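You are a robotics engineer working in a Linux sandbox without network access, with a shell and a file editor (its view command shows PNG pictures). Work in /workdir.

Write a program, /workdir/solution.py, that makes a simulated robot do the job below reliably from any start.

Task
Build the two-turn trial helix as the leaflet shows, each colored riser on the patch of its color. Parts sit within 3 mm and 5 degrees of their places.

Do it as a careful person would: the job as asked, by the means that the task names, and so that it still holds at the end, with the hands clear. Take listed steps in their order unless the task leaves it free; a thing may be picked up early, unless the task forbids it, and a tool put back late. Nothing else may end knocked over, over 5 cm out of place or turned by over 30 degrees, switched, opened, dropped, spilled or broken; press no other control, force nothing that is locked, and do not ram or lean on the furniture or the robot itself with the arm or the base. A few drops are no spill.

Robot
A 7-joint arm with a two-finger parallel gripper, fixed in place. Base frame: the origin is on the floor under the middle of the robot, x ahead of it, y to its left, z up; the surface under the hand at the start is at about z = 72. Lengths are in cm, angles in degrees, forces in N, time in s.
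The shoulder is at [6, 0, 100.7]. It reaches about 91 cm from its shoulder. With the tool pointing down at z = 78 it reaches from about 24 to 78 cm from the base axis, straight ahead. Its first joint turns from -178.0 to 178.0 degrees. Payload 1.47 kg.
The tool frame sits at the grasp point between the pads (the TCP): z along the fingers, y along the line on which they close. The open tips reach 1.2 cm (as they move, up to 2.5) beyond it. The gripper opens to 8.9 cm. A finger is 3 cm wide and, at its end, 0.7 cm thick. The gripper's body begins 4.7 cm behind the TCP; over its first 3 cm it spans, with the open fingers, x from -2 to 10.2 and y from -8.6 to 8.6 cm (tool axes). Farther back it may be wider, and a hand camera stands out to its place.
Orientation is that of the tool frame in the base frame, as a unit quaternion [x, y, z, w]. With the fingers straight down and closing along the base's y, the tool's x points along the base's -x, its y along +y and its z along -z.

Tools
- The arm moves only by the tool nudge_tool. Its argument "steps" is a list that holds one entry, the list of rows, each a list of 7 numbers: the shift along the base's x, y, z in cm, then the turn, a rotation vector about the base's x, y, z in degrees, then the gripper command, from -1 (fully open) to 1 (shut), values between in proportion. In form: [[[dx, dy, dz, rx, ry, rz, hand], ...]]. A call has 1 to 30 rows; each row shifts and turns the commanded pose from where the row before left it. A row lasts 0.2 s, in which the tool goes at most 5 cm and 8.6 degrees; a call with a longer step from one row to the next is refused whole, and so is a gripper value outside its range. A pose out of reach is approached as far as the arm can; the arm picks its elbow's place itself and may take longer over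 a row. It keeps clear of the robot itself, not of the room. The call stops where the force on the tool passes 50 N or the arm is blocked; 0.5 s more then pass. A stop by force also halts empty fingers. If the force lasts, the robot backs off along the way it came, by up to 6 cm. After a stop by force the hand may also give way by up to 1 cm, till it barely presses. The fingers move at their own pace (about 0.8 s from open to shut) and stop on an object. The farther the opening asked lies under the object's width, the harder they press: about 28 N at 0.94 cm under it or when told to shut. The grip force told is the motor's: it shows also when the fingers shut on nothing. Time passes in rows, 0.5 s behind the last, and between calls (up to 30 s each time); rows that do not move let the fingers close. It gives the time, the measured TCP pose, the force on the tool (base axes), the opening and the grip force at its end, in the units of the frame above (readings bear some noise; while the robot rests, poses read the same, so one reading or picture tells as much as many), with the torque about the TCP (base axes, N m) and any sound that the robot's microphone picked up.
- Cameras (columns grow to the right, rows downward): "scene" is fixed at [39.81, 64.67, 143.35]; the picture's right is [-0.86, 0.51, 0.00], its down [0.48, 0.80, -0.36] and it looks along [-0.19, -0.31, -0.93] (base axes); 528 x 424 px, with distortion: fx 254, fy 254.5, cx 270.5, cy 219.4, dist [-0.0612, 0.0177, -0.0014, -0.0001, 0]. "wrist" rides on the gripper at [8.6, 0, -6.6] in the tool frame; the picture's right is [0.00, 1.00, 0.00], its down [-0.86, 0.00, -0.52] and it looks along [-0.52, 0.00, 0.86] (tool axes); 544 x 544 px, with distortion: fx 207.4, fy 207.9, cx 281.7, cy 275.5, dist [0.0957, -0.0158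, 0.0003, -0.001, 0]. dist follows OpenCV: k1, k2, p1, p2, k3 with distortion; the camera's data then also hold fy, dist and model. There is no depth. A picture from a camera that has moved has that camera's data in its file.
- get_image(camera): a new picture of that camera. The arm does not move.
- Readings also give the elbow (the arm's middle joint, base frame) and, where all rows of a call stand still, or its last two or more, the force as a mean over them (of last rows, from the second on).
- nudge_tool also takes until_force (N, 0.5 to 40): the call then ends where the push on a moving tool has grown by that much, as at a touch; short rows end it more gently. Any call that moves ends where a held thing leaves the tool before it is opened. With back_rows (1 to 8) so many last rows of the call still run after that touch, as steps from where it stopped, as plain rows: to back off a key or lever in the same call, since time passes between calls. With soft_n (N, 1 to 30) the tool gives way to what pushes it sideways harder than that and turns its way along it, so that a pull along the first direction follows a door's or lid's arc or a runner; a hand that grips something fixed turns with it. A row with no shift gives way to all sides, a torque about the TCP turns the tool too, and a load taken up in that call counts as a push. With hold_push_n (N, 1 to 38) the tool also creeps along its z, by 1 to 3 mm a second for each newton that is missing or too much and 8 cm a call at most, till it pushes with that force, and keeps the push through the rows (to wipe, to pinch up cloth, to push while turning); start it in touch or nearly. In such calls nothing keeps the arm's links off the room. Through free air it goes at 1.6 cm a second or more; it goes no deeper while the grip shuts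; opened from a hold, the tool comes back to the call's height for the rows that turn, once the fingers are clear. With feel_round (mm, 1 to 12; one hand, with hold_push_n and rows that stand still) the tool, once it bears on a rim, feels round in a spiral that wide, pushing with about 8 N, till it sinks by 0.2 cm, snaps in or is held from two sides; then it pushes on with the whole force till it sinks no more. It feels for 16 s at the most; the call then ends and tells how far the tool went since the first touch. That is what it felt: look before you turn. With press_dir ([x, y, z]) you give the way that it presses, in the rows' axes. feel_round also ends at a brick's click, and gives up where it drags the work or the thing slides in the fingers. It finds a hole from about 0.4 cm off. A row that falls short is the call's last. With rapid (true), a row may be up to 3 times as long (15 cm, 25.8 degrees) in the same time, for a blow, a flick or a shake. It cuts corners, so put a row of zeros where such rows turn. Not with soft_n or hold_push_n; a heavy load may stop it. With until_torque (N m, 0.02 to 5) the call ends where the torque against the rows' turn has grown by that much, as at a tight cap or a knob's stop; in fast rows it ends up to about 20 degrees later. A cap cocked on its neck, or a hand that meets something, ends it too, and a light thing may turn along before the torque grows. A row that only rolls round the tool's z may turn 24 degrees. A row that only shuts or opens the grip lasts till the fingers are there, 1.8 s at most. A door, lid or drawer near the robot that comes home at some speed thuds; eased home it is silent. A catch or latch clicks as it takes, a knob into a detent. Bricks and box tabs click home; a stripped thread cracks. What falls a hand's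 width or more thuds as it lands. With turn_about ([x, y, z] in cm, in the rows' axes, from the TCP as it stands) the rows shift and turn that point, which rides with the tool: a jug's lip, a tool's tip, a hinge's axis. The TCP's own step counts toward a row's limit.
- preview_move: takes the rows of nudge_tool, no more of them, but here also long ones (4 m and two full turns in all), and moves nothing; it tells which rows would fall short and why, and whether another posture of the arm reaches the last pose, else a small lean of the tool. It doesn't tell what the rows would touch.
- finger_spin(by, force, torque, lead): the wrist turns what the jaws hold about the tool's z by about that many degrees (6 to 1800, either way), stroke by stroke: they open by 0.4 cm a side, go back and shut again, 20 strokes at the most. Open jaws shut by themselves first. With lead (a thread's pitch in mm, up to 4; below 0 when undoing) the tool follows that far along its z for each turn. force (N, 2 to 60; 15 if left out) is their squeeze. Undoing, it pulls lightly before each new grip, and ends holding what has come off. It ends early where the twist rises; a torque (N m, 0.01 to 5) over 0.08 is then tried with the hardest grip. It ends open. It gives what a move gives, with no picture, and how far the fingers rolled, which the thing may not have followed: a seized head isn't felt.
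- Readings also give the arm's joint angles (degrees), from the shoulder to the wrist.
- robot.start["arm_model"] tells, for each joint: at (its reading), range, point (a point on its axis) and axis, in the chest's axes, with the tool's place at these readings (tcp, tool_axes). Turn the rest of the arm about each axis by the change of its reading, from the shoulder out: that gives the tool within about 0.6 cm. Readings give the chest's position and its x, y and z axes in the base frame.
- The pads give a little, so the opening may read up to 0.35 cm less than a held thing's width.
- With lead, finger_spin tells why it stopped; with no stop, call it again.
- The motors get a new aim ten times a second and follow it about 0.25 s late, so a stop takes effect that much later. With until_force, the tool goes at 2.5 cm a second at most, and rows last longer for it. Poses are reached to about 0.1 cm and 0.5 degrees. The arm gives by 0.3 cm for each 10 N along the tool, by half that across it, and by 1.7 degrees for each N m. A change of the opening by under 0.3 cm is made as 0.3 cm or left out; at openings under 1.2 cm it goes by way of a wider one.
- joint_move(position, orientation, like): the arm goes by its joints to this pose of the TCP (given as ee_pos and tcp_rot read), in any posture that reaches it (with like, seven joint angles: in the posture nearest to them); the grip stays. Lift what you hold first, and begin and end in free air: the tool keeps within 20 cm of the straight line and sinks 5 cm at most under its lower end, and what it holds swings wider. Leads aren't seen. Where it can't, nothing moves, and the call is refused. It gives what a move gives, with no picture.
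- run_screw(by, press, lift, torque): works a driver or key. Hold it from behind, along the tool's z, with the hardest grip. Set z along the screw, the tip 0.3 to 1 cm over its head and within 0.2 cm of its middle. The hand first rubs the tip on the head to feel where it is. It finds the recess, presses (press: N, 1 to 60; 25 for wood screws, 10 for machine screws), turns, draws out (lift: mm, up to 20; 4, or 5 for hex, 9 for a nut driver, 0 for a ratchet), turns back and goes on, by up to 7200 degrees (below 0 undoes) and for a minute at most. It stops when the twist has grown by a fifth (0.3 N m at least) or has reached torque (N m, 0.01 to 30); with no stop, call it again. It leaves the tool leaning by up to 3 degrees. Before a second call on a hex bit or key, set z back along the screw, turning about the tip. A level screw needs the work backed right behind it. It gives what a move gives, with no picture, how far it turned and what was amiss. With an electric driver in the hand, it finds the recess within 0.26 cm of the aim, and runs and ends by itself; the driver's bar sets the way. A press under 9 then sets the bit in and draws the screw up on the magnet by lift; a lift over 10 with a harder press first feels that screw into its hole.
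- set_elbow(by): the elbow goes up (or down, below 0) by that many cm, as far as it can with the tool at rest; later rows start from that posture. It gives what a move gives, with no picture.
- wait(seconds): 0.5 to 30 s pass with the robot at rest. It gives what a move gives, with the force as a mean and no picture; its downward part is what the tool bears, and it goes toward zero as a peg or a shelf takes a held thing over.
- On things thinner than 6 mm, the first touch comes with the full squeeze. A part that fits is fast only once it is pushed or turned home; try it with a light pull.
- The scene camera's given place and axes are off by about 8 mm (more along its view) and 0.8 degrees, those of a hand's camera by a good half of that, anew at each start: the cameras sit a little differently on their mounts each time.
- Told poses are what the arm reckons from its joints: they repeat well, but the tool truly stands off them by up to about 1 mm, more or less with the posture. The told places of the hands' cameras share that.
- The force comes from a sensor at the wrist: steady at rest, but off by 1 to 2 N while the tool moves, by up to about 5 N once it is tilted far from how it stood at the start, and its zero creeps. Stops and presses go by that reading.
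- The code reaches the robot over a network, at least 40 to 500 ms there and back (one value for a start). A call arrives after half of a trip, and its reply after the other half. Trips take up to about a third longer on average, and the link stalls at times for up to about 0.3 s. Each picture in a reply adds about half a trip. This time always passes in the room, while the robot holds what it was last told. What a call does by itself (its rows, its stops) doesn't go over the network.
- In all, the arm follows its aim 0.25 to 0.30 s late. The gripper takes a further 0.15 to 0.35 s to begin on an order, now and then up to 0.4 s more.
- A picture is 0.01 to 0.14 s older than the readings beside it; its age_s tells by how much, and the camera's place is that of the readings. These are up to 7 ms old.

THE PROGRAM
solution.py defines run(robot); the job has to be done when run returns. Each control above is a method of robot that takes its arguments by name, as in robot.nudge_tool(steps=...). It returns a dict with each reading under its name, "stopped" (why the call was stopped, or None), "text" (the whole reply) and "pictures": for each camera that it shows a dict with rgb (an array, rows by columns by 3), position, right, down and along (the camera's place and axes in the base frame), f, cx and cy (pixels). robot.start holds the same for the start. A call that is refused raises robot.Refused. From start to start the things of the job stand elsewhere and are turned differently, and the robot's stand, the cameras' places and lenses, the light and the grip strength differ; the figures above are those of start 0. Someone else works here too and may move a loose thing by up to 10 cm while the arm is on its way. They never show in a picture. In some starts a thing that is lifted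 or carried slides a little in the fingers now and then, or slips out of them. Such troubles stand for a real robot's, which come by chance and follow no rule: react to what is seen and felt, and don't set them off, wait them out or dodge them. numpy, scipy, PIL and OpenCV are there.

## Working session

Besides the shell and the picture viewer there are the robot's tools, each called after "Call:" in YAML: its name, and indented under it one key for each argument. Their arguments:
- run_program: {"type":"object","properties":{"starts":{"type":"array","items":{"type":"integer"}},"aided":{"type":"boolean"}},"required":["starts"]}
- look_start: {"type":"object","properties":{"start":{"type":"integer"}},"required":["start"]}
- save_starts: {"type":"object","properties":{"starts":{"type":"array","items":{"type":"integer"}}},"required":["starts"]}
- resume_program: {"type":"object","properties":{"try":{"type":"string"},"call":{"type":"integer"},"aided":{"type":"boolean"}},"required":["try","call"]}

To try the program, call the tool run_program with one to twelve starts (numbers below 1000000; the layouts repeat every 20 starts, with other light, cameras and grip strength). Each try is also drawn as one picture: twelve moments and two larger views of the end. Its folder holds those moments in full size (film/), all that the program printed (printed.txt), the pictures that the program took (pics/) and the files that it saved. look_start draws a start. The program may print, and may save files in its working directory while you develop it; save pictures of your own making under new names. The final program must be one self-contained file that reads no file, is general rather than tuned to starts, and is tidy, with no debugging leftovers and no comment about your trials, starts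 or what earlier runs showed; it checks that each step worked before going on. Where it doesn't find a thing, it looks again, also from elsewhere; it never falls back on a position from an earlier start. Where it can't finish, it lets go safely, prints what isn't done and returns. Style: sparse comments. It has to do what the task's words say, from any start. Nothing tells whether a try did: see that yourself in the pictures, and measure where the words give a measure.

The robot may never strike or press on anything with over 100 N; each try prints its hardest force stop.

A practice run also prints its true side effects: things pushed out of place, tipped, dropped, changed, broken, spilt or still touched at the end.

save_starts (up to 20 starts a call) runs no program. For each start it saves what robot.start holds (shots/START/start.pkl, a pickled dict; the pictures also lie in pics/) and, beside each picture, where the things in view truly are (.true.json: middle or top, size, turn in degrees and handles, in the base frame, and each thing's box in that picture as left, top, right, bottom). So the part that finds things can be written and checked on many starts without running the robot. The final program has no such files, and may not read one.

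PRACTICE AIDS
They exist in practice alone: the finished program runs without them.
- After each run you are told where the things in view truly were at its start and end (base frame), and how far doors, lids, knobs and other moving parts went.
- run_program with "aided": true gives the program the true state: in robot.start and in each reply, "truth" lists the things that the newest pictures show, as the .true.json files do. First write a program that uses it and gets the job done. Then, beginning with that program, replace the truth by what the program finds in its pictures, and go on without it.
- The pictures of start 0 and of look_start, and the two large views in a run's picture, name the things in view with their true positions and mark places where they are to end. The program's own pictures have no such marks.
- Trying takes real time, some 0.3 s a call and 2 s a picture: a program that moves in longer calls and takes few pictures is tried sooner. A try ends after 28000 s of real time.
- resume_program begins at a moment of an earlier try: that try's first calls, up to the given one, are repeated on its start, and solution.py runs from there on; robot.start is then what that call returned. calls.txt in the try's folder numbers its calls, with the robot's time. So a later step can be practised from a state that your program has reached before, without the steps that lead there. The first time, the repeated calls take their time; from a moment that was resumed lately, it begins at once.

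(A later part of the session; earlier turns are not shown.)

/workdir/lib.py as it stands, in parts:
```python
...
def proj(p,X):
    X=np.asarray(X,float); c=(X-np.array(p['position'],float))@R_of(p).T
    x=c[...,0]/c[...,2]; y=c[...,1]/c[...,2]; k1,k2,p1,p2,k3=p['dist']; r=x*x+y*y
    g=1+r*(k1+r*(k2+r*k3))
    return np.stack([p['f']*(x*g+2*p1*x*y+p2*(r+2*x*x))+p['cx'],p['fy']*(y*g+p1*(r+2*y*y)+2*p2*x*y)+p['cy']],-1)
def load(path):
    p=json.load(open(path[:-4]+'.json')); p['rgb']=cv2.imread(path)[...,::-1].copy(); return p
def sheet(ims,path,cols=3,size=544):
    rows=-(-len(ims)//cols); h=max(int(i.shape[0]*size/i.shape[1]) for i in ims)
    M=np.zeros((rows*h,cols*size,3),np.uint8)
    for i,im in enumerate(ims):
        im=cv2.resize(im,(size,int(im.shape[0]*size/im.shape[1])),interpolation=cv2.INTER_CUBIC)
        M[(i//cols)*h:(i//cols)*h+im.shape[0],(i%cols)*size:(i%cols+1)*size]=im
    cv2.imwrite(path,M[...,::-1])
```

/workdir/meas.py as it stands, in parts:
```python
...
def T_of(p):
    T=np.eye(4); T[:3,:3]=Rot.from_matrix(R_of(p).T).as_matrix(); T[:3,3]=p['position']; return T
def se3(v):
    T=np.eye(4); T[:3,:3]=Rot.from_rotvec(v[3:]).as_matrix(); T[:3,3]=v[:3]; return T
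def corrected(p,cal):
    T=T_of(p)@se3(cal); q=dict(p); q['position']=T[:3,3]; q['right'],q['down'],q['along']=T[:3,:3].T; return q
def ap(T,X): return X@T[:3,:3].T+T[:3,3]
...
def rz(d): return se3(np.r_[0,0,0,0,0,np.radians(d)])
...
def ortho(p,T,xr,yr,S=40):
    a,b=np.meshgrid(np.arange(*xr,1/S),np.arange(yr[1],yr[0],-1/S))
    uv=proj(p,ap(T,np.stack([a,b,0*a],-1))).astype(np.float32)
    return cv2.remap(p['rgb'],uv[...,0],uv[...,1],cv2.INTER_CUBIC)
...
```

```bash
cd /workdir; grep -l off runs/00[45]_*/printed.txt
python3 - <<'E'
from meas import *
import glob
ims=[]
for n in range(20):
    L=pickle.load(open(glob.glob(f'runs/00[45]_start{n}/log.pkl')[0],'rb')); c=L[0]['truth'][0]['centre']
    T=se3(np.r_[c[0],c[1],74,0,0,-np.pi/4]); im=ortho(L[8],T,(-52,-12),(-25,7),10); cv2.putText(im,str(n),(5,20),0,.7,(255,255,0),2); ims.append(im)
sheet(ims,'v/a.png',4,400)
E
```

```text
(no output)
```

View /workdir/v/a.png

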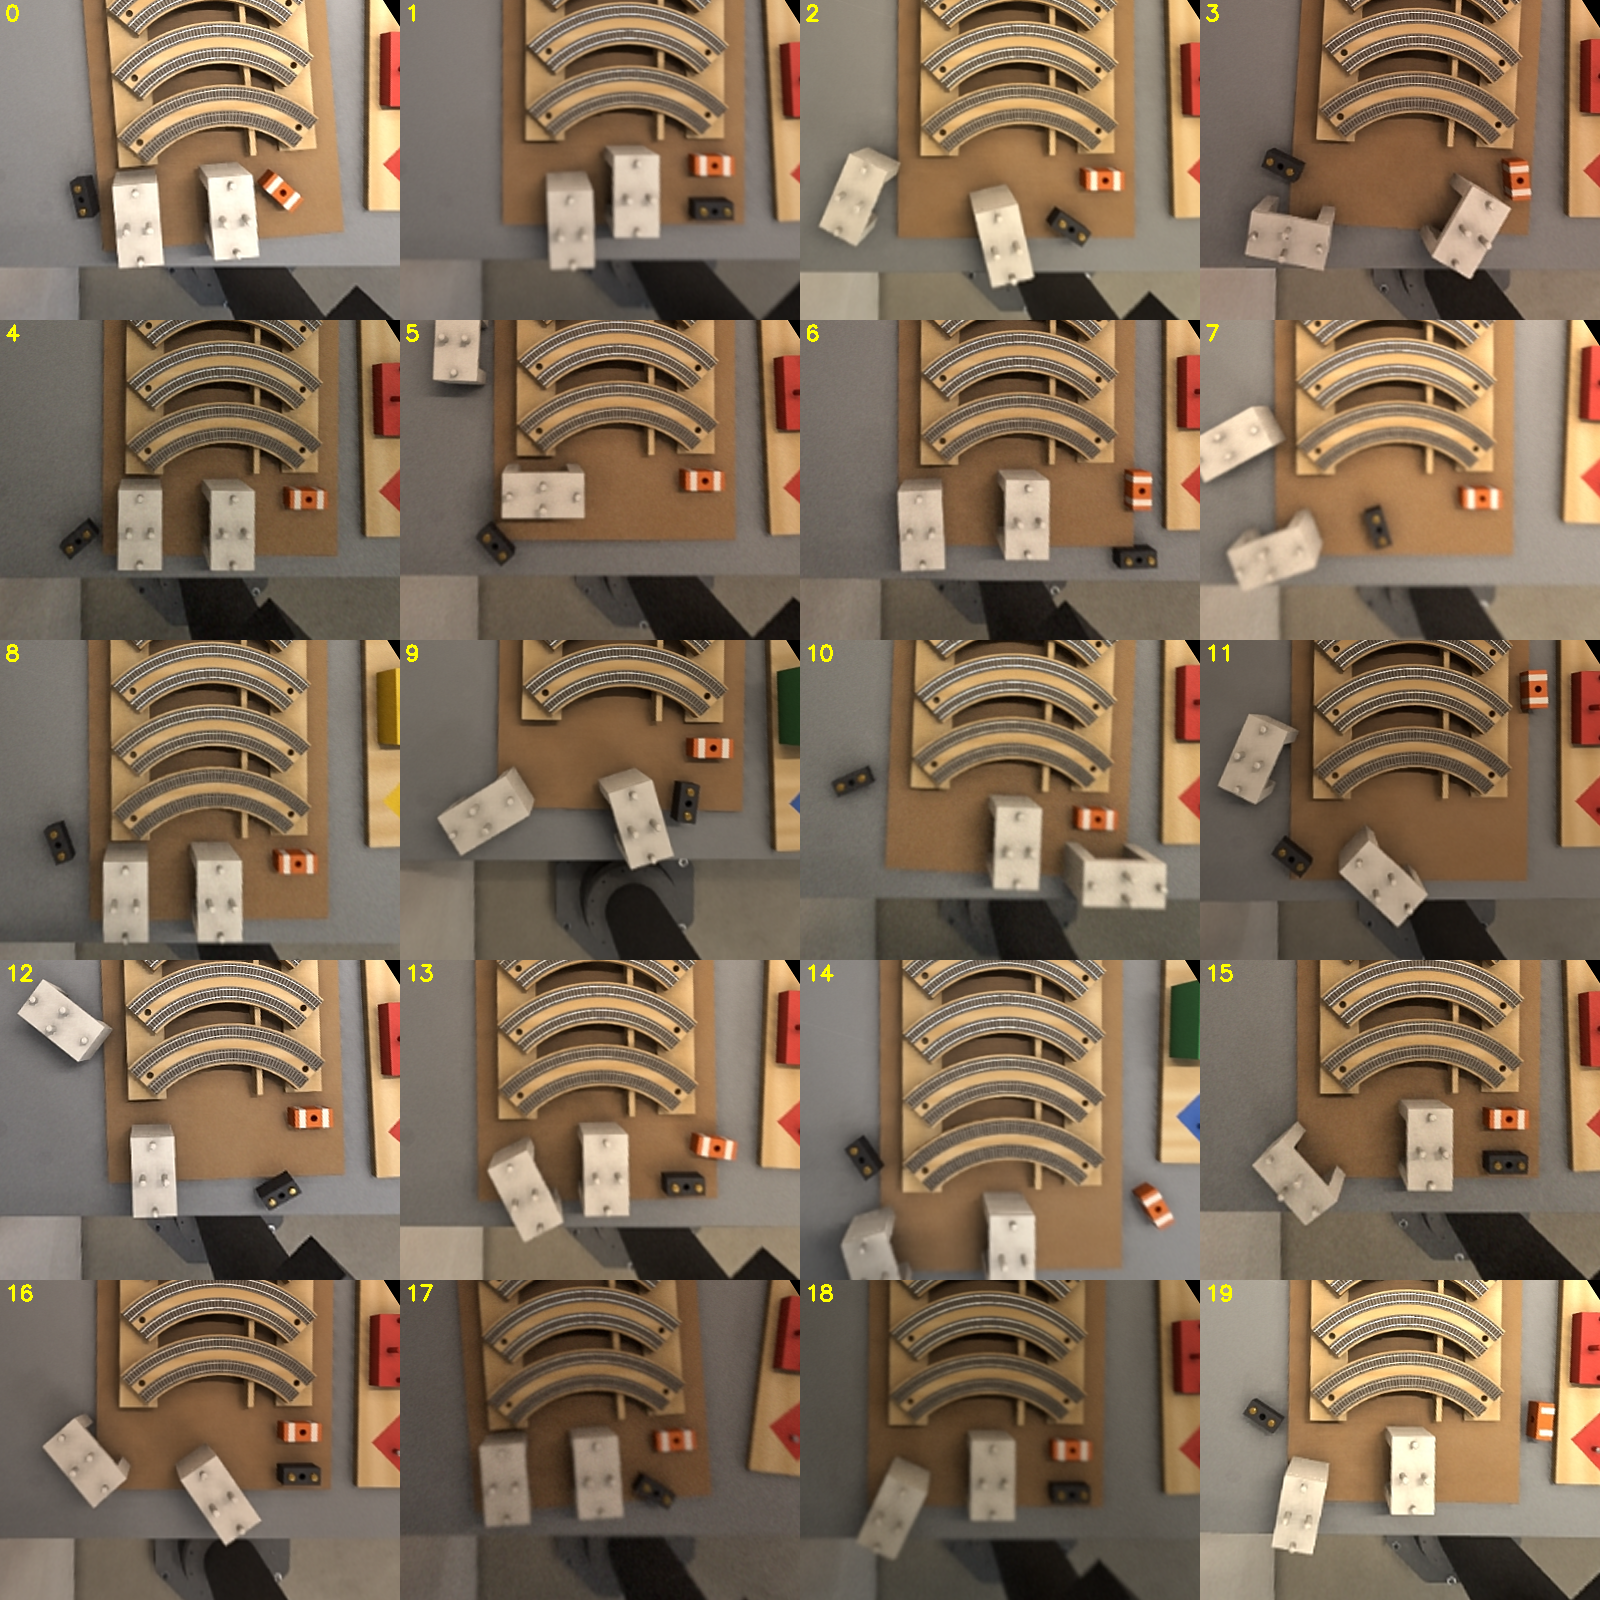

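```bash
cd /workdir; python3 - <<'E'
from meas import *
import glob
D={}
for n in range(20):
    L=pickle.load(open(glob.glob(f'runs/00[45]_start{n}/log.pkl')[0],'rb')); tr=L[0]['truth']; c=np.array(tr[0]['centre'])
    B=se3(np.r_[c[0],c[1],72.9,0,0,np.radians(tr[0]['yaw']-135)]); S=se3(np.r_[c[0],c[1],72,0,0,-np.pi/4])
    pts={'wood':ap(B,np.array([[3,2,0],[-3,-2,0.]])),'table':ap(S,np.array([[0,-17.5,0],[0,17,0.]]))}
    for k,nm in enumerate(['red','yellow','green','blue']):
        pts['p'+nm]=ap(B@rz(90*k),np.array([[12,0,0.]]))
    for t in tr[1:10]:
        T=se3(np.r_[t['centre'][:2],t['foot_top_z'][1]-1.4,0,0,np.radians(t['yaw'])]); pts.setdefault(t['name'],np.zeros((0,3))); pts[t['name']]=np.vstack([pts[t['name']],ap(T,np.array([[1.7,.8,0],[-1.7,-.8,0]]))])
    for p in L[:10]:
        im=cv2.blur(p['rgb'],(3,3)).astype(float)
        for k,X in pts.items():
            d=X-p['position']; uv=proj(p,X)
            for u,dd in zip(uv,d):
                if np.hypot(*dd[:2])<.8*-dd[2] and 0<u[0]<543 and 0<u[1]<320: D.setdefault(k,[]).append(im[int(u[1]+.5),int(u[0]+.5)])
for k,v in D.items():
    v=np.array(v)+10; a=np.log(v[:,0]/v[:,1]); b=np.log(v[:,2]/v[:,1]); l=v.mean(1)-10
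    print('%-13s'%k,len(v),*[np.round(np.percentile(x,[3,50,97]),2) for x in(a,b,l)])
L=pickle.load(open('runs/003_start0/log.pkl','rb')); x=np.load('cal0.npy')
M=se3(np.r_[8.65,0,-6.645,Rot.from_euler('xyz',[-31.16,0,90],degrees=True).as_rotvec()])
ims=[]
for i in(11,14,16):
    p=L[i]; tool=T_of(p)@np.linalg.inv(M); q=corrected(p,x[:6]); w=p['grip_width']/2; tip=np.interp(2*w,[0,2.2,3.6,4.48,5.27,6.68,8.87],[2.44,2.51,2.44,2.35,2.24,1.93,1.21])
    im=cv2.resize(((p['rgb']/255.)**.5*255).astype(np.uint8),None,fx=3,fy=3,interpolation=cv2.INTER_CUBIC)
    for s in(-1,1):
        for (xx,y0,y1,h0,h1) in((1.5,0,.8,0,1.8),(1.5,0,1.2,1.8,3.6),(1.6,0,2.4,3.6,4.9)):
            C=np.array([[a*xx,s*(w+y),tip-h] for a in(-1,1) for y in(y0,y1) for h in(h0,h1)]); uv=(proj(q,ap(tool,C))+.5)*3-.5
            for a in range(8):
                for b in(1,2,4):
                    if not a&b: cv2.line(im,tuple(uv[a].astype(int)),tuple(uv[a|b].astype(int)),(0,255,0),1)
    ims.append(im[900:1600,50:1600])
sheet(ims[:2],'v/a.png',1,1550)
E
```

```text
wood          208 [0.05 0.2  0.26] [-0.42 -0.35 -0.25] [125.68 177.17 223.93]
table         84 [0.02 0.06 0.11] [-0.12 -0.08 -0.02] [ 91.16 129.   165.01]
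pred          48 [0.96 1.02 1.08] [-0.22 -0.18 -0.13] [ 76.41 108.   137.57]
pyellow       52 [0.1  0.22 0.28] [-1.35 -1.27 -0.91] [113.2  155.   188.74]
pgreen        96 [-0.56 -0.51 -0.45] [-0.55 -0.51 -0.45] [ 69.37  99.17 126.  ]
pblue         86 [-0.34 -0.29 -0.25] [0.4  0.43 0.48] [ 81.37 114.   148.78]
red riser     163 [0.81 1.01 1.14] [-0.24 -0.19 -0.12] [ 68.91 103.67 145.67]
yellow riser  100 [0.09 0.23 0.29] [-1.53 -1.32 -0.88] [107.64 152.5  190.03]
blue riser    149 [-0.39 -0.3  -0.2 ] [0.36 0.44 0.5 ] [ 65.48 107.33 150.93]
arch riser    335 [0.   0.08 0.13] [-0.15 -0.12 -0.06] [137.37 194.67 245.33]
green riser   126 [-0.57 -0.49 -0.39] [-0.55 -0.5  -0.42] [ 70.   103.33 130.83]
```

View /workdir/v/a.png

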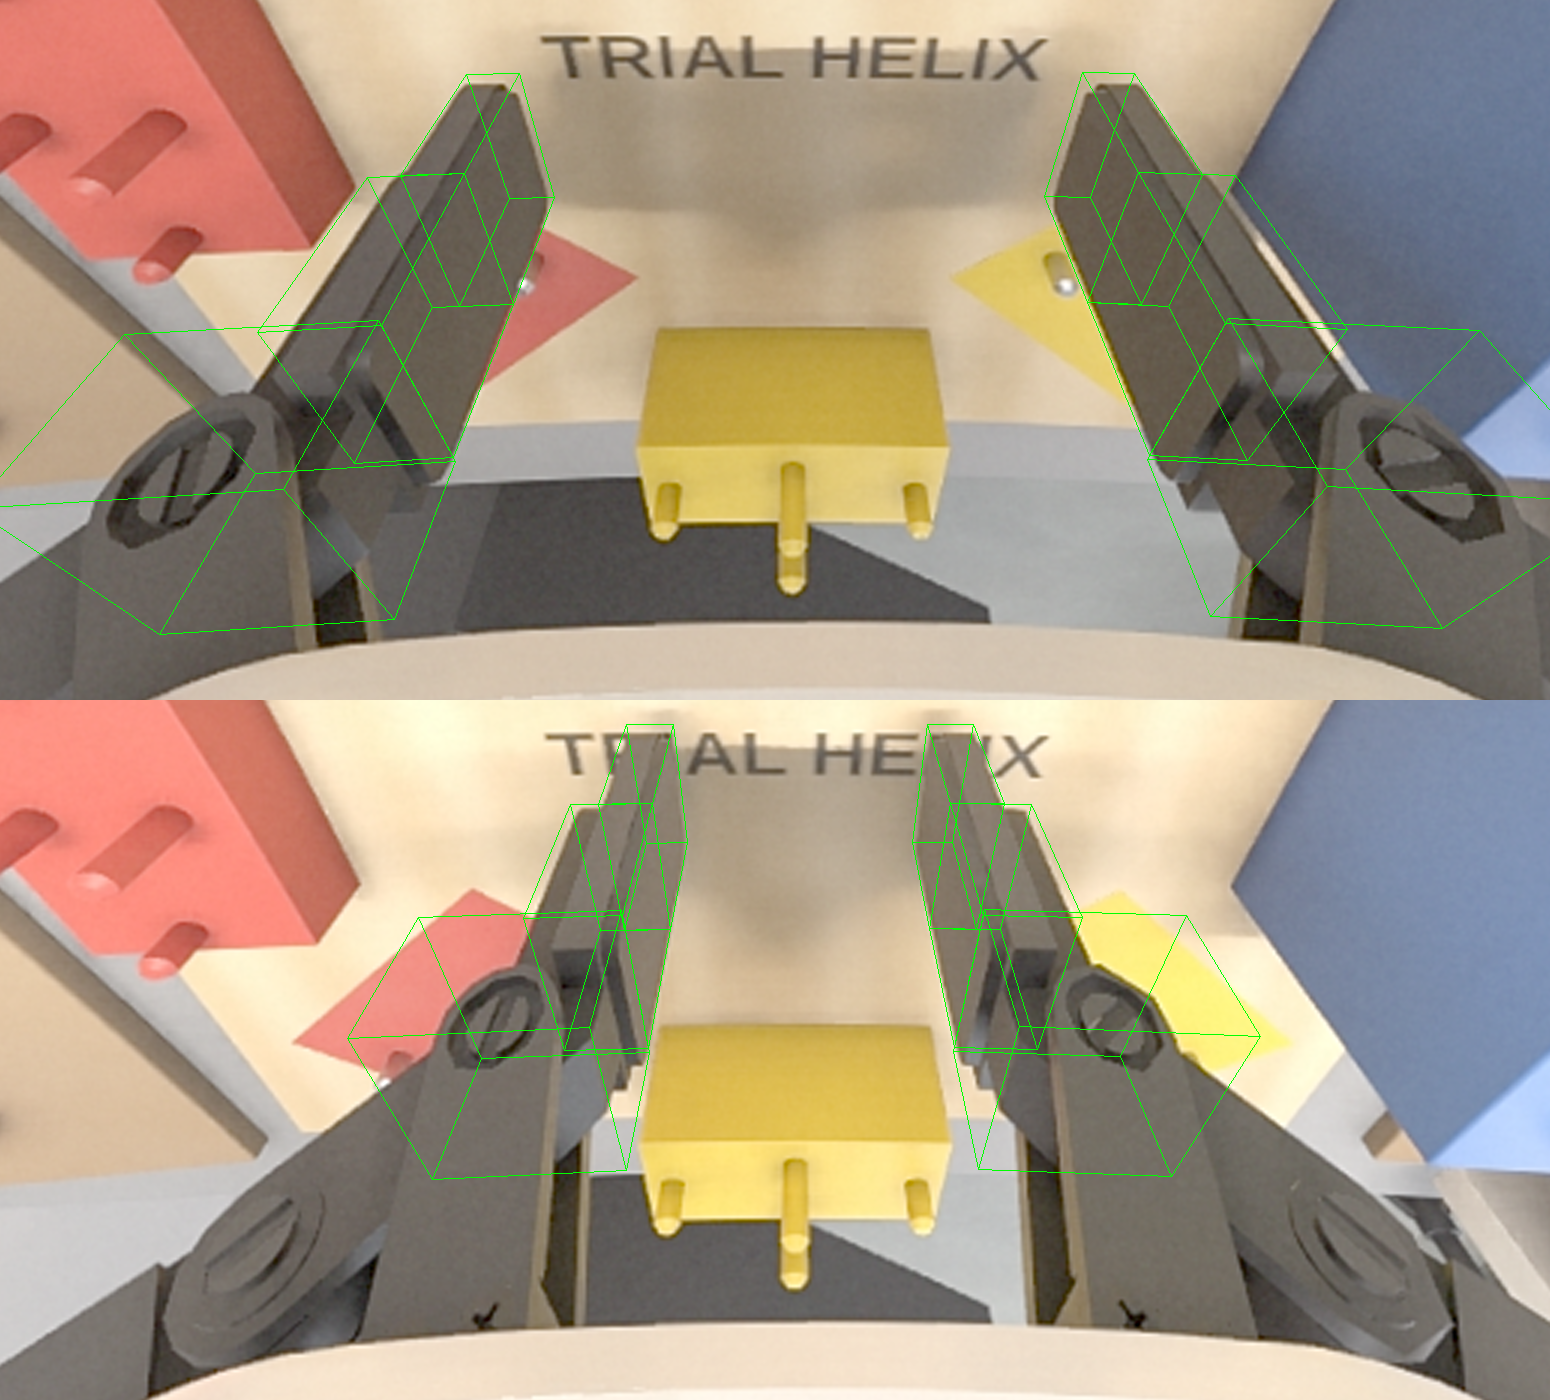

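```bash
cd /workdir; mkdir -p src; cat > src/a_geometry.py <<'E'
"""Builds the two-turn trial helix.

Every part is found and followed by fitting its edges to the wrist camera's pictures, also while it is
in the fingers. Lengths are in cm, angles in degrees, poses are 4 x 4 matrices in the base frame.
"""
import itertools

import cv2
import numpy as np
from scipy.spatial.transform import Rotation

TABLE_Z = 72.0
BOARD_THICKNESS = 0.9
RADIUS = 12.0
RISE = 1.1
ARCH_HEIGHT = 4.4
RISER_HEIGHTS = {"red": 1.4, "yellow": 2.5, "green": 3.6, "blue": 4.7}
LONG_PIN, SHORT_PIN = 1.4, 0.8
FULL_OPENING = 8.87

# Colours as log(red / green), log(blue / green) and the spread of each.
CHROMA = {
    "red": (1.02, -0.18, 0.22, 0.2), "yellow": (0.22, -1.3, 0.2, 0.4), "green": (-0.5, -0.5, 0.2, 0.2),
    "blue": (-0.3, 0.43, 0.2, 0.2), "orange": (0.7, -0.7, 0.2, 0.27), "wood": (0.2, -0.37, 0.13, 0.15),
    "white": (0.07, -0.1, 0.12, 0.12), "black": (0.04, -0.06, 0.14, 0.16),
}


# ---------------------------------------------------------------- poses and solids

def pose(x=0.0, y=0.0, z=0.0, yaw=0.0, pitch=0.0, roll=0.0):
    T = np.eye(4)
    T[:3, :3] = Rotation.from_euler("xyz", [roll, pitch, yaw], degrees=True).as_matrix()
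    T[:3, 3] = x, y, z
    return T


def twist(v):
    T = np.eye(4)
    T[:3, :3] = cv2.Rodrigues(np.radians(v[3:6]))[0]
    T[:3, 3] = v[:3]
    return T


def inv(T):
    return np.linalg.inv(T)


def carry(T, points):
    return np.asarray(points, float) @ T[:3, :3].T + T[:3, 3]


def raised(T, dz):
    return pose(z=dz) @ T


def heading(T):
    return np.degrees(np.arctan2(T[1, 0], T[0, 0]))


def lean(T):
    return np.degrees(np.arccos(min(1.0, abs(T[2, 2]))))


def turn_between(A, B):
    return Rotation.from_matrix(B[:3, :3] @ A[:3, :3].T).as_rotvec(degrees=True)


def gap(A, B):
    return np.linalg.norm(A[:3, 3] - B[:3, 3])


def wrap(angle):
    return (angle + 180.0) % 360.0 - 180.0


def unit(v):
    return v / np.maximum(np.linalg.norm(v, axis=-1, keepdims=True), 1e-9)


DOWN = pose(pitch=180)


class Solids:
    """A set of oriented boxes."""

    def __init__(self, frames=(), halves=()):
        self.frames = np.reshape(frames, (-1, 4, 4))
        self.halves = np.reshape(halves, (-1, 3))

    @staticmethod
    def box(xs, ys, zs):
        low, high = np.sort([xs, ys, zs]).T
        return Solids(pose(*(low + high) / 2), (high - low) / 2)

    @staticmethod
    def join(sets):
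        sets = [Solids(), *sets]
        return Solids(np.concatenate([s.frames for s in sets]), np.concatenate([s.halves for s in sets]))

    def moved(self, T):
        return Solids(T @ self.frames, self.halves)

    def grown(self, margin):
        return Solids(self.frames, self.halves + margin)

    def only(self, chosen):
        return Solids(self.frames[chosen], self.halves[chosen])

    def near(self, point, distance):
        away = np.linalg.norm(self.frames[:, :3, 3] - point, axis=1) - np.linalg.norm(self.halves, axis=1)
        return self.only(away < distance)

    def local(self, points):
        return (points[None] - self.frames[:, None, :3, 3]) @ self.frames[:, :3, :3]

    def corners(self):
        signs = np.array(list(itertools.product((-1, 1), repeat=3)))
        offsets = (self.halves[:, None] * signs) @ self.frames[:, :3, :3].transpose(0, 2, 1)
        return (self.frames[:, None, :3, 3] + offsets).reshape(-1, 3)

    def skin(self, spacing):
        points = []
        for T, half in zip(self.frames, self.halves):
            axes = [np.linspace(-h, h, int(2 * h / spacing) + 2) for h in half]
            grid = np.stack(np.meshgrid(*axes), -1).reshape(-1, 3)
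            points.append(carry(T, grid[(np.abs(grid) > half - 1e-6).any(1)]))
        return np.concatenate(points)

    def clearance(self, points):
        if not len(self.frames):
            return np.inf
        return (np.abs(self.local(points)) - self.halves[:, None]).max(2).min()

    def hide(self, eye, points):
        if not len(self.frames) or not len(points):
            return np.zeros(len(points), bool)
        middle = points.mean(0)
        line, spread = middle - eye, np.linalg.norm(points - middle, axis=1).max()
        offsets = self.frames[:, :3, 3] - eye
        aside = offsets - np.clip(offsets @ line / (line @ line), 0, 1)[:, None] * line
        boxes = self.only(np.linalg.norm(aside, axis=1) < spread + np.linalg.norm(self.halves, axis=1))
        start = boxes.local(eye[None])
        step = boxes.local(points) - start + 1e-9
        a, b = (-boxes.halves[:, None] - start) / step, (boxes.halves[:, None] - start) / step
        enter, leave = np.minimum(a, b).max(2), np.maximum(a, b).min(2)
        return ((enter < leave) & (enter < 1) & (leave > 0)).any(0)


def tip_reach(opening):
    """How far the fingertips stand beyond the TCP."""
    return np.interp(opening, [0, 2.2, 3.6, 4.5, 5.3, 6.7, 8.87], [2.44, 2.51, 2.44, 2.35, 2.24, 1.93, 1.21])


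def hand_solids(opening):
    tip, pad = tip_reach(opening), opening / 2
    sections = [(1.5, 0.72, 0, 1.8), (1.5, 1.2, 1.8, 4.0), (1.7, 2.2, 4.0, 5.4), (1.9, 4.2, 5.4, 9.0)]
    boxes = [Solids.box((-wide, wide), (side * pad, side * (pad + thick)), (tip - top, tip - foot))
             for wide, thick, foot, top in sections for side in (-1, 1)]
    return Solids.join(boxes + [Solids.box((-3.3, 3.3), (-5.0, 5.0), (-9.0, -5.2))])


CAMERA_SOLIDS = Solids.join([Solids.box((6.0, 10.6), (-2.5, 2.5), (-9.0, -4.7)),
                             Solids.box((-9.0, -3.3), (-3.0, 3.0), (-12.0, -8.0))])


# ---------------------------------------------------------------- the parts' shapes

UP = (0.0, 0.0, 1.0)


def line(a, b, face=UP, other=None, painted=False, spacing=0.4):
    """Edge samples as rows of point, tangent, two face normals and a flag: brighter on the left."""
    a, b = np.array(a, float), np.array(b, float)
    length = np.linalg.norm(b - a)
    along = np.linspace(0.25, length - 0.25, max(2, int(length / spacing)))
    return np.array([[*(a + unit(b - a) * s), *unit(b - a), *face, *(other or face), painted] for s in along])


def ring(centre, radius, bright_inside, count=12):
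    turn = 1 if bright_inside else -1
    angles = np.arange(count) * 2 * np.pi / count
    return np.array([[*(np.array(centre) + [radius * c, radius * s, 0]), -s * turn, c * turn, 0, *UP, *UP, 1]
                     for c, s in zip(np.cos(angles), np.sin(angles))])


def box_edges(x, y, height, spacing=0.4):
    edges = []
    for s in (-1, 1):
        for z, face in ((height, UP), (0, (0, 0, -1))):
            edges.append(line((-x, s * y, z), (x, s * y, z), face, (0, s, 0), spacing=spacing))
            edges.append(line((s * x, -y, z), (s * x, y, z), face, (s, 0, 0), spacing=spacing))
        for t in (-1, 1):
            edges.append(line((s * x, t * y, 0), (s * x, t * y, height), (s, 0, 0), (0, t, 0), spacing=spacing))
    return np.concatenate(edges)


def moved_edges(T, edges):
    turned = [edges[:, i:i + 3] @ T[:3, :3].T for i in (3, 6, 9)]
    return np.hstack([carry(T, edges[:, :3]), *turned, edges[:, 12:]])


def rectangle_print(x, y, centre=np.eye(4)):
    """What a rectangle looks like from above: 1 on it, -1 around it."""
    def weights(points):
        outside = (np.abs(carry(inv(centre), points)[..., :2]) - (x, y)).max(-1)
        return (outside < 0) * 1.0 - ((outside > 0.15) & (outside < 0.9))
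    return weights


class Shape:
    """A part's model. Its origin lies under its middle; `top` is the height of its upper face there."""

    def __init__(self, name, edges, solids, top, prints, holes=(), pin=LONG_PIN, symmetric=True):
        self.name, self.edges, self.solids, self.top, self.prints = name, edges, solids, top, prints
        self.holes, self.pin = np.array(holes, float), pin
        self.turns = [np.eye(4), pose(yaw=180)] if symmetric else [np.eye(4)]
        self.skin = solids.skin(0.7)
        self.size = np.linalg.norm(self.skin[:, :2], axis=1).max()


def pin_solids(height):
    places = [(0, -1, LONG_PIN), (0, 1, LONG_PIN), (-3, 0, SHORT_PIN), (3, 0, SHORT_PIN)]
    return [Solids.box((x - 0.3, x + 0.3), (y - 0.3, y + 0.3), (height, height + h)) for x, y, h in places]


def riser_shape(colour):
    h = RISER_HEIGHTS[colour]
    solids = Solids.join([Solids.box((-3.65, 3.65), (-2, 2), (0, h))] + pin_solids(h))
    return Shape(colour + " riser", box_edges(3.65, 2, h), solids, h, [(colour, rectangle_print(3.65, 2))],
                 [(-3, 0, 0), (3, 0, 0)], SHORT_PIN)


def arch_shape():
    h, under, leg = ARCH_HEIGHT, ARCH_HEIGHT - 0.6, 2.35
    outer = box_edges(3.65, 2, h)
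    edges = [outer[(outer[:, 2] > 0.1) | (np.abs(outer[:, 0]) > leg + 0.2)]]
    for s, t in itertools.product((-1, 1), repeat=2):
        edges.append(line((0, t * 2, under), (s * leg, t * 2, under), (0, t, 0), (0, 0, -1)))
        edges.append(line((s * leg, t * 2, 0), (s * leg, t * 2, under), (0, t, 0), (-s, 0, 0)))
        edges.append(line((s * leg, 0, 0), (s * leg, t * 2, 0), (-s, 0, 0), (0, 0, -1)))
    boxes = [Solids.box((s * leg, s * 3.65), (-2, 2), (0, h)) for s in (-1, 1)]
    solids = Solids.join(boxes + [Solids.box((-3.65, 3.65), (-2, 2), (under, h))] + pin_solids(h))
    return Shape("arch riser", np.concatenate(edges), solids, h, [("white", rectangle_print(3.65, 2))],
                 [(-3, 0, 0), (3, 0, 0)], SHORT_PIN)


def block_shape(name, colour, marks):
    x, y, h = 1.9, 0.92, 1.6
    edges = np.concatenate([box_edges(x, y, h, 0.25), ring((0, 0, h), 0.34, False), *marks(y, h)])
    return Shape(name, edges, Solids.box((-x, x), (-y, y), (0, h)), h, [(colour, rectangle_print(x, y))],
                 [(0, 0, 0)])


def screw_heads(y, h):
    return [ring((s * 1.15, 0, h + 0.1), 0.34, True) for s in (-1, 1)]


def stripes(y, h):
    corners = [(-y, 0), (-y, h), (y, h), (y, 0)]
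    faces = [(0, -1, 0), UP, (0, 1, 0)]
    edges = []
    for x, way in ((-1.46, -1), (-0.84, 1), (0.84, -1), (1.46, 1)):
        for face, a, b in zip(faces, corners, corners[1:]):
            edges.append(line(*[(x, *a), (x, *b)][::way], face, painted=True, spacing=0.3))
    return edges


def on_arc(radius, angle, below=0.0):
    """A point of an arc's deck; the angle counts from its middle toward its high end."""
    a = np.radians(angle)
    return np.array([radius * np.cos(a) - RADIUS, radius * np.sin(a), 1.55 + RISE * angle / 90 - below])


def arc_shape():
    hole_radius, hole_angle, end = np.hypot(RADIUS, 1), 45 - np.degrees(np.arctan2(1, RADIUS)), 44.75
    edges = []
    for radius, way in ((10.16, 1), (11.54, -1), (12.46, 1), (13.84, -1)):
        for angle in np.linspace(-43, 43, 30):
            if abs(radius - RADIUS) > 1 or abs(abs(angle) - hole_angle) > 2.5:
                tangent = unit(on_arc(radius, angle + way) - on_arc(radius, angle - way))
                edges.append([[*on_arc(radius, angle), *tangent, *UP, *UP, 1]])
    boxes = []
    for s in (-1, 1):
        edges.append(ring(on_arc(hole_radius, s * hole_angle), 0.34, False, 20))
        edges.append(line(on_arc(10, s * end), on_arc(14, s * end), spacing=0.3))
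        foot = pose(*on_arc(RADIUS, s * 39.5)[:2], RISE * (s > 0), yaw=s * 39.5)
        boxes.append(Solids.box((-2, 2), (-1.1, 1.1), (0, 0.6)).moved(foot))
    for angle in np.arange(-40, 41, 10):
        deck = pose(*on_arc(RADIUS, angle), yaw=angle, roll=3.3)
        boxes.append(Solids.box((-2, 2), (-1.1, 1.1), (-0.5, 0)).moved(deck))

    def weights(points):
        across = np.abs(np.hypot(points[..., 0] + RADIUS, points[..., 1]) - RADIUS)
        inside = np.abs(np.arctan2(points[..., 1], points[..., 0] + RADIUS)) < np.radians(end)
        return inside * ((across < 0.46) * 1.0 - ((across > 0.6) & (across < 1.75)))

    holes = [(*on_arc(hole_radius, s * hole_angle)[:2], RISE * (s > 0)) for s in (-1, 1)]
    return Shape("roadbed arc", np.concatenate(edges), Solids.join(boxes), 1.55, [("wood", weights)], holes,
                 symmetric=False)


def station(quarter, z=0.0):
    """A place on the helix in the board's frame, counted in quarter turns from the red patch."""
    return pose(yaw=90 * quarter) @ pose(RADIUS, 0, z)


def board_shape():
    def outline(x, y):
        return [line(a, b, spacing=0.6) for a, b in itertools.pairwise([(x, y, 0), (-x, y, 0), (-x, -y, 0),
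                                                                         (x, -y, 0), (x, y, 0)])]

    edges = [moved_edges(station(k), side) for k in range(4) for side in outline(4.09, 2.39)]
    edges += [moved_edges(pose(yaw=45), side[::2]) for side in outline(14.44, 14.44)]
    boxes = [Solids.box((-14.5, 14.5), (-14.5, 14.5), (-BOARD_THICKNESS, 0)).moved(pose(yaw=45))]
    boxes += [Solids.box((x - 0.3, x + 0.3), (-0.3, 0.3), (0, SHORT_PIN)).moved(station(k))
              for k in range(4) for x in (-3, 3)]
    prints = [(colour, rectangle_print(4.1, 2.4, station(k))) for k, colour in enumerate(RISER_HEIGHTS)]
    return Shape("baseboard", np.concatenate(edges), Solids.join(boxes), 0.0, prints, symmetric=False)


BOARD, ARC, ARCH = board_shape(), arc_shape(), arch_shape()
RISERS = [riser_shape(colour) for colour in RISER_HEIGHTS]
FEEDER = block_shape("feeder terminal", "black", screw_heads)
BUMPER = block_shape("track bumper", "orange", stripes)
E
cat > src/b_vision.py <<'E'


# ---------------------------------------------------------------- seeing

def camera_pose(picture):
    T = np.eye(4)
    axes = np.array([picture["right"], picture["down"], picture["along"]], float).T
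    T[:3, :3] = Rotation.from_matrix(axes).as_matrix()
    T[:3, 3] = picture["position"]
    return T


class View:
    """A picture with its camera's pose and, for the wrist camera, the hand that stands in it."""

    def __init__(self, picture, camera, tool=None, opening=FULL_OPENING):
        self.rgb = np.asarray(picture["rgb"], np.float32)
        self.camera, self.tool, self.opening = camera, tool, opening
        self.focal = np.array([picture["f"], picture.get("fy", picture["f"])])
        self.centre = np.array([picture["cx"], picture["cy"]])
        self.dist = picture.get("dist", np.zeros(5))
        self.hand = Solids() if tool is None else hand_solids(opening).moved(tool)
        self.colours = {}

    def project(self, points):
        local = (points - self.camera[:3, 3]) @ self.camera[:3, :3]
        depth = np.maximum(local[..., 2], 1e-3)
        x, y = local[..., 0] / depth, local[..., 1] / depth
        r = x * x + y * y
        k1, k2, p1, p2, k3 = self.dist
        radial = np.where(r < 2.8, 1 + r * (k1 + r * (k2 + r * k3)), 10.0)
        bent = np.stack([x * radial + 2 * p1 * x * y + p2 * (r + 2 * x * x),
                         y * radial + p1 * (r + 2 * y * y) + 2 * p2 * x * y], -1)
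        return np.clip(bent * self.focal + self.centre, -1e4, 1e4)

    def inside(self, pixels, border=5):
        return ((pixels > border) & (pixels < np.array(self.rgb.shape[1::-1]) - 1 - border)).all(-1)

    def shows(self, points, blockers):
        seen = self.inside(self.project(points))
        seen[seen] = ~Solids.join([blockers, self.hand.grown(0.1)]).hide(self.camera[:3, 3], points[seen])
        return seen

    def colour(self, name):
        """How much each pixel looks like that colour, from 0 to 1."""
        if name not in self.colours:
            soft = cv2.GaussianBlur(self.rgb, (0, 0), 0.7) + 10
            a, b, spread_a, spread_b = CHROMA[name]
            like = np.exp(-0.5 * ((np.log(soft[..., 0] / soft[..., 1]) - a) / spread_a) ** 2
                          - 0.5 * ((np.log(soft[..., 2] / soft[..., 1]) - b) / spread_b) ** 2)
            light = soft.mean(2) / np.percentile(soft[::4, ::4].mean(2), 85)
            if name in ("white", "wood"):
                like *= np.minimum(light, 1.3) ** 2
            if name == "black":
                like *= np.clip((0.62 - light) / 0.2, 0, 1)
            if self.tool is not None:
                for T, half in zip(self.hand.frames, self.hand.halves):
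                    pixels = self.project(Solids(T, half).skin(0.6))
                    pixels = pixels[self.inside(pixels, -150)].astype(np.int32)
                    if len(pixels):
                        cv2.fillConvexPoly(like, cv2.convexHull(pixels), float("nan"))
            self.colours[name] = like
        return self.colours[name]

    def visible(self, edges, blockers):
        to_eye = unit(self.camera[:3, 3] - edges[:, :3])
        facing = np.stack([(edges[:, 6:9] * to_eye).sum(1), (edges[:, 9:12] * to_eye).sum(1)])
        grazing = ((facing > 0) & (facing < 0.1)).any(0)
        seen = (facing.max(0) > 0.15) & ~grazing & (np.abs((edges[:, 3:6] * to_eye).sum(1)) < 0.96)
        seen[seen] = self.shows(edges[seen, :3] + 0.12 * to_eye[seen], blockers)
        return seen

    def match(self, edges, reach):
        """Looks across each edge sample for the picture's edge: pixel, normal, offset and contrast."""
        pixels = self.project(edges[:, :3])
        along = unit(self.project(edges[:, :3] + 0.01 * edges[:, 3:6]) - pixels)
        normal = np.c_[along[:, 1], -along[:, 0]]
        steps = np.arange(-reach - 1, reach + 1.01, 0.5)
        profile = 0
        for side in (-1, 0, 1):
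            at = ((pixels + side * along)[:, None] + steps[:, None] * normal[:, None]).astype(np.float32)
            profile = profile + cv2.remap(self.rgb, at, None, cv2.INTER_CUBIC, borderMode=cv2.BORDER_REPLICATE) / 3
        change = profile[:, 2:] - profile[:, :-2]
        slope = np.where(edges[:, 12:] > 0, np.maximum(change.mean(2), 0), np.sqrt((change ** 2).mean(2)))
        before, here, after = slope[:, :-2], slope[:, 1:-1], slope[:, 2:]
        contrast = here / (profile[:, 2:-2].mean(2) + 40) * ((here >= before) & (here > after))
        appeal = contrast / (contrast + 0.05) * np.exp(-0.7 * (steps[2:-2] / reach) ** 2)
        best = np.arange(len(edges)), appeal.argmax(1)
        bend = np.minimum(before[best] - 2 * here[best] + after[best], -1e-6)
        offset = steps[2:-2][best[1]] + 0.25 * np.clip((before[best] - after[best]) / bend, -1, 1)
        return pixels + offset[:, None] * normal, normal, offset, contrast[best]


def sharp(contrast):
    return np.clip((contrast - 0.012) / 0.04, 0, 1)


def fit(edges, views, place, spread, blockers, reaches):
    """Finds the x for which the edges, posed by place(x, view), lie on the pictures' edges.

    Gives x, the share of the visible edge samples that the pictures bear out, and their number.
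    """
    spread = np.array(spread, float)
    x = np.zeros(len(spread))

    def sighted():
        chosen = [(v, edges[v.visible(moved_edges(place(x, v), edges), blockers(place(x, v), v))]) for v in views]
        return [(v, e) for v, e in chosen if len(e)]

    def matched(reach):
        return [v.match(moved_edges(place(x, v), e), reach) for v, e in seen]

    def residuals(at):
        return np.concatenate([((v.project(carry(place(at, v), e[:, :3])) - m[0]) * m[1]).sum(1)
                               for (v, e), m in zip(seen, matches)])

    for i, reach in enumerate(reaches):
        if i % 3 == 0:
            seen = sighted()
        if not seen:
            return x, 0.0, 0
        matches = matched(reach)
        start = residuals(x)
        slopes = np.stack([(residuals(x + step) - start) / 0.01 for step in np.eye(len(x)) * 0.01], 1)
        trust, step = sharp(np.concatenate([m[3] for m in matches])), np.zeros(len(x))
        for scale in (0.6, 0.35, 0.2, 0.2):
            weights = trust / (1 + ((start + slopes @ step) / (scale * reach)) ** 2) ** 2
            step = -np.linalg.solve((slopes.T * weights) @ slopes + np.diag(spread ** -2),
                                    (slopes.T * weights) @ start + x / spread ** 2)
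        x = x + step
    support = np.concatenate([sharp(m[3]) * np.exp(-(m[2] / 0.7) ** 2) for m in matched(2)])
    return x, support.mean(), len(support)


class Sighting:
    def __init__(self, at, score, count):
        self.at, self.score, self.count = at, score, count


def track(shape, guess, views, others, spread, reaches=(4, 3, 2, 1.5)):
    def blockers(T, view):
        return Solids.join([others, Solids() if shape is ARC else shape.solids.grown(-0.02).moved(T)])

    x, score, count = fit(shape.edges, views, lambda x, view: guess @ twist(x), spread, blockers, reaches)
    return Sighting(guess @ twist(x), score, count)


def propose(shape, views, frame, extent, count):
    """Likely upright poses of a part that stands at the frame's height, from its colours seen from above."""
    cell = 0.3
    xs, ys = (np.arange(-half - shape.size, half + shape.size, cell) for half in extent)
    plane = carry(raised(frame, shape.top), np.stack([*np.meshgrid(xs, ys), np.zeros((len(ys), len(xs)))], -1))
    sums = np.zeros((len(shape.prints), *plane.shape[:2]), np.float32)
    total = np.full(plane.shape[:2], 0.01, np.float32)
    for view in views:
        pixels = view.project(plane).astype(np.float32)
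        steep = unit(view.camera[:3, 3] - plane)[..., 2] ** 4
        likes = np.array([cv2.remap(view.colour(name), pixels, None, cv2.INTER_LINEAR, borderValue=float("nan"))
                          for name, _ in shape.prints])
        weight = steep * np.isfinite(likes[0])
        sums += np.nan_to_num(likes) * weight
        total += weight
    half = int((shape.size + 0.9) / cell)
    ticks = np.arange(-half, half + 1) * cell
    patch = np.stack([*np.meshgrid(ticks, ticks), np.zeros((len(ticks), len(ticks)))], -1)
    best, best_yaw = np.full(total.shape, -np.inf), np.zeros(total.shape)
    for yaw in np.arange(0, 360 / len(shape.turns), 4 if shape.size > 5 else 10):
        response = 0
        for like, (_, weights) in zip(sums / total, shape.prints):
            w = weights(carry(pose(yaw=-yaw), patch))
            kernel = (w > 0) / (w > 0).sum() - (w < 0) / (w < 0).sum()
            response = response + cv2.filter2D(like, -1, kernel.astype(np.float32)) / len(shape.prints)
        best_yaw[response > best] = yaw
        best = np.maximum(best, response)
    best[(np.abs(ys)[:, None] > extent[1]) | (np.abs(xs) > extent[0])] = -np.inf
    guesses = []
    while len(guesses) < count and best.max() > 0.12:
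        row, column = np.unravel_index(best.argmax(), best.shape)
        guesses.append((frame @ pose(xs[column], ys[row], yaw=best_yaw[row, column]), best[row, column]))
        best[np.hypot(xs - xs[column], (ys - ys[row])[:, None]) < min(shape.size, 3.0)] = -np.inf
    return guesses
E
cat > dev.py <<'E'
import sys,glob,pickle,time,json
src=''.join(open(f).read() for f in sorted(glob.glob('/workdir/src/[a-z]_*.py')))
exec(src)
from lib import sheet
MOUNT0=pose(8.65,0,-6.645,yaw=90,roll=-31.16)
def mkview(p,cal=np.eye(4)):
    T=camera_pose(p); return View(p,T@cal,T@inv(MOUNT0),p['grip_width'])
def draw(view,items,blockers=Solids(),s=2,crop=None):
    im=cv2.resize(view.rgb.astype(np.uint8),None,fx=s,fy=s,interpolation=cv2.INTER_CUBIC)
    for shape,T,*c in items:
        e=moved_edges(T,shape.edges); e=e[view.visible(e,Solids.join([blockers,Solids() if shape is ARC else shape.solids.grown(-.02).moved(T)]))]
        for u in (view.project(e[:,:3])+.5)*s-.5: cv2.circle(im,(int(round(u[0]*16)),int(round(u[1]*16))),14,c[0] if c else (0,255,255),-1,cv2.LINE_AA,4)
    if crop is not None:
        u=(view.project(np.array(crop[0]))*s).astype(int); h=crop[1]*s; im=cv2.copyMakeBorder(im,h,h,h,h,0)[max(0,u[1]):u[1]+2*h,max(0,u[0]):u[0]+2*h]
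    return im
def survey(n): return pickle.load(open(glob.glob(f'/workdir/runs/00[45]_start{n}/log.pkl')[0],'rb'))
E
cat > t_board.py <<'E'
from dev import *
cals={}
for n in range(20):
    s=pickle.load(open(f'shots/{n}/start.pkl','rb')); L=survey(n); tr=L[0]['truth'][0]; t0=time.time()
    V=[View(s['pictures']['scene'],camera_pose(s['pictures']['scene'])),mkview({**s['pictures']['wrist'],'grip_width':8.87})]
    g=propose(BOARD,V,pose(*s['ee_pos'][:2],72.9),(55,55),2)
    t1=time.time()
    V=[mkview(L[i]) for i in(0,5,10,11,12)]
    B=propose(BOARD,V,pose(*g[0][0][:3,3]),(6,6),1)[0][0]
    x,sc,cnt=fit(BOARD.edges,V,lambda x,v:v.camera@inv(twist(x[6:]))@inv(v.camera)@B@twist(x[:6]),(1,1,.5,.3,.3,3,.5,.5,.5,.7,.7,.7),lambda T,v:Solids(),(12,9,6,4,3,2,1.5))
    B=B@twist(x[:6]); cals[n]=(twist(x[6:]),B)
    print(n,[round(a[1],2) for a in g],np.round(g[0][0][:2,3]-tr['centre'][:2],1),'|',np.round(B[:3,3]-[*tr['centre'][:2],72.9],2),round(wrap(heading(B)+135-tr['yaw']),1),round(lean(B),2),np.round(x[6:],2),round(sc,2),cnt,round(t1-t0,1),round(time.time()-t1,1))
pickle.dump(cals,open('cals.pkl','wb'))
E
python3 t_board.py
```

```text
0 [np.float64(0.61), np.float64(0.24)] [ 1.2 -1. ] | [-0.03  0.14 -0.04] -0.2 0.11 [-0.11 -0.33  0.45 -0.17  0.19 -0.08] 0.88 1107 9.5 4.8
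1 [np.float64(0.64), np.float64(0.2)] [ 0.1 -1.5] | [-0.01 -0.11  0.02] 0.0 0.05 [ 0.08 -0.28  0.29 -0.04 -0.06  0.06] 0.82 1111 10.9 3.4
2 [np.float64(0.63), np.float64(0.25)] [0.3 0.4] | [ 0.09 -0.05  0.01] 0.4 0.16 [-0.65 -0.19 -0.35  0.36  0.36 -0.  ] 0.83 1126 14.7 6.0
3 [np.float64(0.72), np.float64(0.23)] [0.7 0.1] | [-0.08  0.11  0.02] -0.0 0.14 [-0.33 -0.38  0.11  0.06  0.4  -0.33] 0.85 1114 7.1 2.6
4 [np.float64(0.63), np.float64(0.2)] [ 0.3 -0.3] | [-0.07 -0.1   0.07] 0.3 0.01 [-0.01 -0.13 -0.59  0.05  0.27  0.16] 0.86 1129 7.0 3.8
5 [np.float64(0.71), np.float64(0.23)] [-0.3 -0.5] | [-0.05  0.08  0.02] 0.7 0.03 [ 0.28  0.28  0.57  0.39  0.39 -0.22] 0.84 1098 13.5 5.2
6 [np.float64(0.63), np.float64(0.22)] [-0.3  0. ] | [ 0.04 -0.01 -0.05] -0.4 0.06 [-0.03 -0.01 -0.34 -0.52  0.03 -0.28] 0.88 1115 11.6 3.9
7 [np.float64(0.42), np.float64(0.18)] [-0.7  0.3] | [-0.13  0.03  0.1 ] 0.1 0.1 [-0.18  0.02 -0.05 -0.77 -0.22  0.17] 0.77 1104 7.7 2.8
8 [np.float64(0.5), np.float64(0.25)] [-0.7 -0.5] | [-0.07 -0.14  0.05] 0.4 0.1 [ 0.07  0.56  0.42 -0.3   0.27 -0.1 ] 0.85 1097 15.9 6.4
9 [np.float64(0.73), np.float64(0.26)] [0.1 0. ] | [-0.1   0.    0.03] -0.2 0.13 [ 0.16  0.    1.07 -0.13  0.12 -0.11] 0.87 1093 16.2 6.2
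10 [np.float64(0.39), np.float64(0.23)] [-2.6  0.9] | [ 0.01 -0.    0.05] -0.2 0.05 [ 0.73  0.23  0.49 -0.54 -0.05 -0.21] 0.83 1096 9.7 3.4
11 [np.float64(0.69), np.float64(0.23)] [-0.  -0.7] | [ 0.02 -0.01  0.02] -0.0 0.0 [ 0.43  0.1  -0.09 -0.23 -0.02  0.31] 0.88 1111 7.3 3.3
12 [np.float64(0.53), np.float64(0.25)] [1.7 1.3] | [-0.09 -0.01 -0.11] 0.1 0.16 [-0.46 -0.2  -0.18 -0.12  0.    0.04] 0.84 1120 13.1 4.7
13 [np.float64(0.57), np.float64(0.21)] [-0.2  0.4] | [-0.06  0.06  0.04] -0.3 0.1 [ 0.11 -0.11 -0.14  0.13 -0.17 -0.2 ] 0.87 1118 11.5 5.1
14 [np.float64(0.66), np.float64(0.28)] [0.2 0.8] | [0.08 0.14 0.01] -0.3 0.13 [ 0.16 -0.19  0.65 -0.42  0.43  0.35] 0.82 1095 13.1 3.0
15 [np.float64(0.65), np.float64(0.25)] [-0.4 -0. ] | [ 0.04 -0.09  0.01] 0.4 0.1 [ 0.56  0.02  0.59 -0.67 -0.25 -0.11] 0.88 1095 8.2 3.3
16 [np.float64(0.68), np.float64(0.29)] [-1.2 -0.7] | [ 0.1  -0.    0.07] 0.0 0.03 [ 0.15 -0.06 -0.35 -0.62  0.83  0.03] 0.88 1119 8.3 3.5
17 [np.float64(0.64), np.float64(0.25)] [-0.5 -0.4] | [-0.01  0.03  0.02] 0.2 0.04 [ 0.12  0.22  0.05 -0.3   0.13 -0.02] 0.76 1116 10.2 2.9
18 [np.float64(0.59), np.float64(0.27)] [ 0.1 -0.2] | [-0.02 -0.06 -0.  ] 0.0 0.06 [ 0.22 -0.15 -0.48 -0.5   0.16  0.  ] 0.77 1120 8.2 3.3
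19 [np.float64(0.69), np.float64(0.24)] [ 0.  -0.1] | [0.1  0.13 0.04] -0.4 0.07 [ 0.11  0.36 -0.87 -0.39  0.21 -0.69] 0.87 1126 8.0 5.9
```

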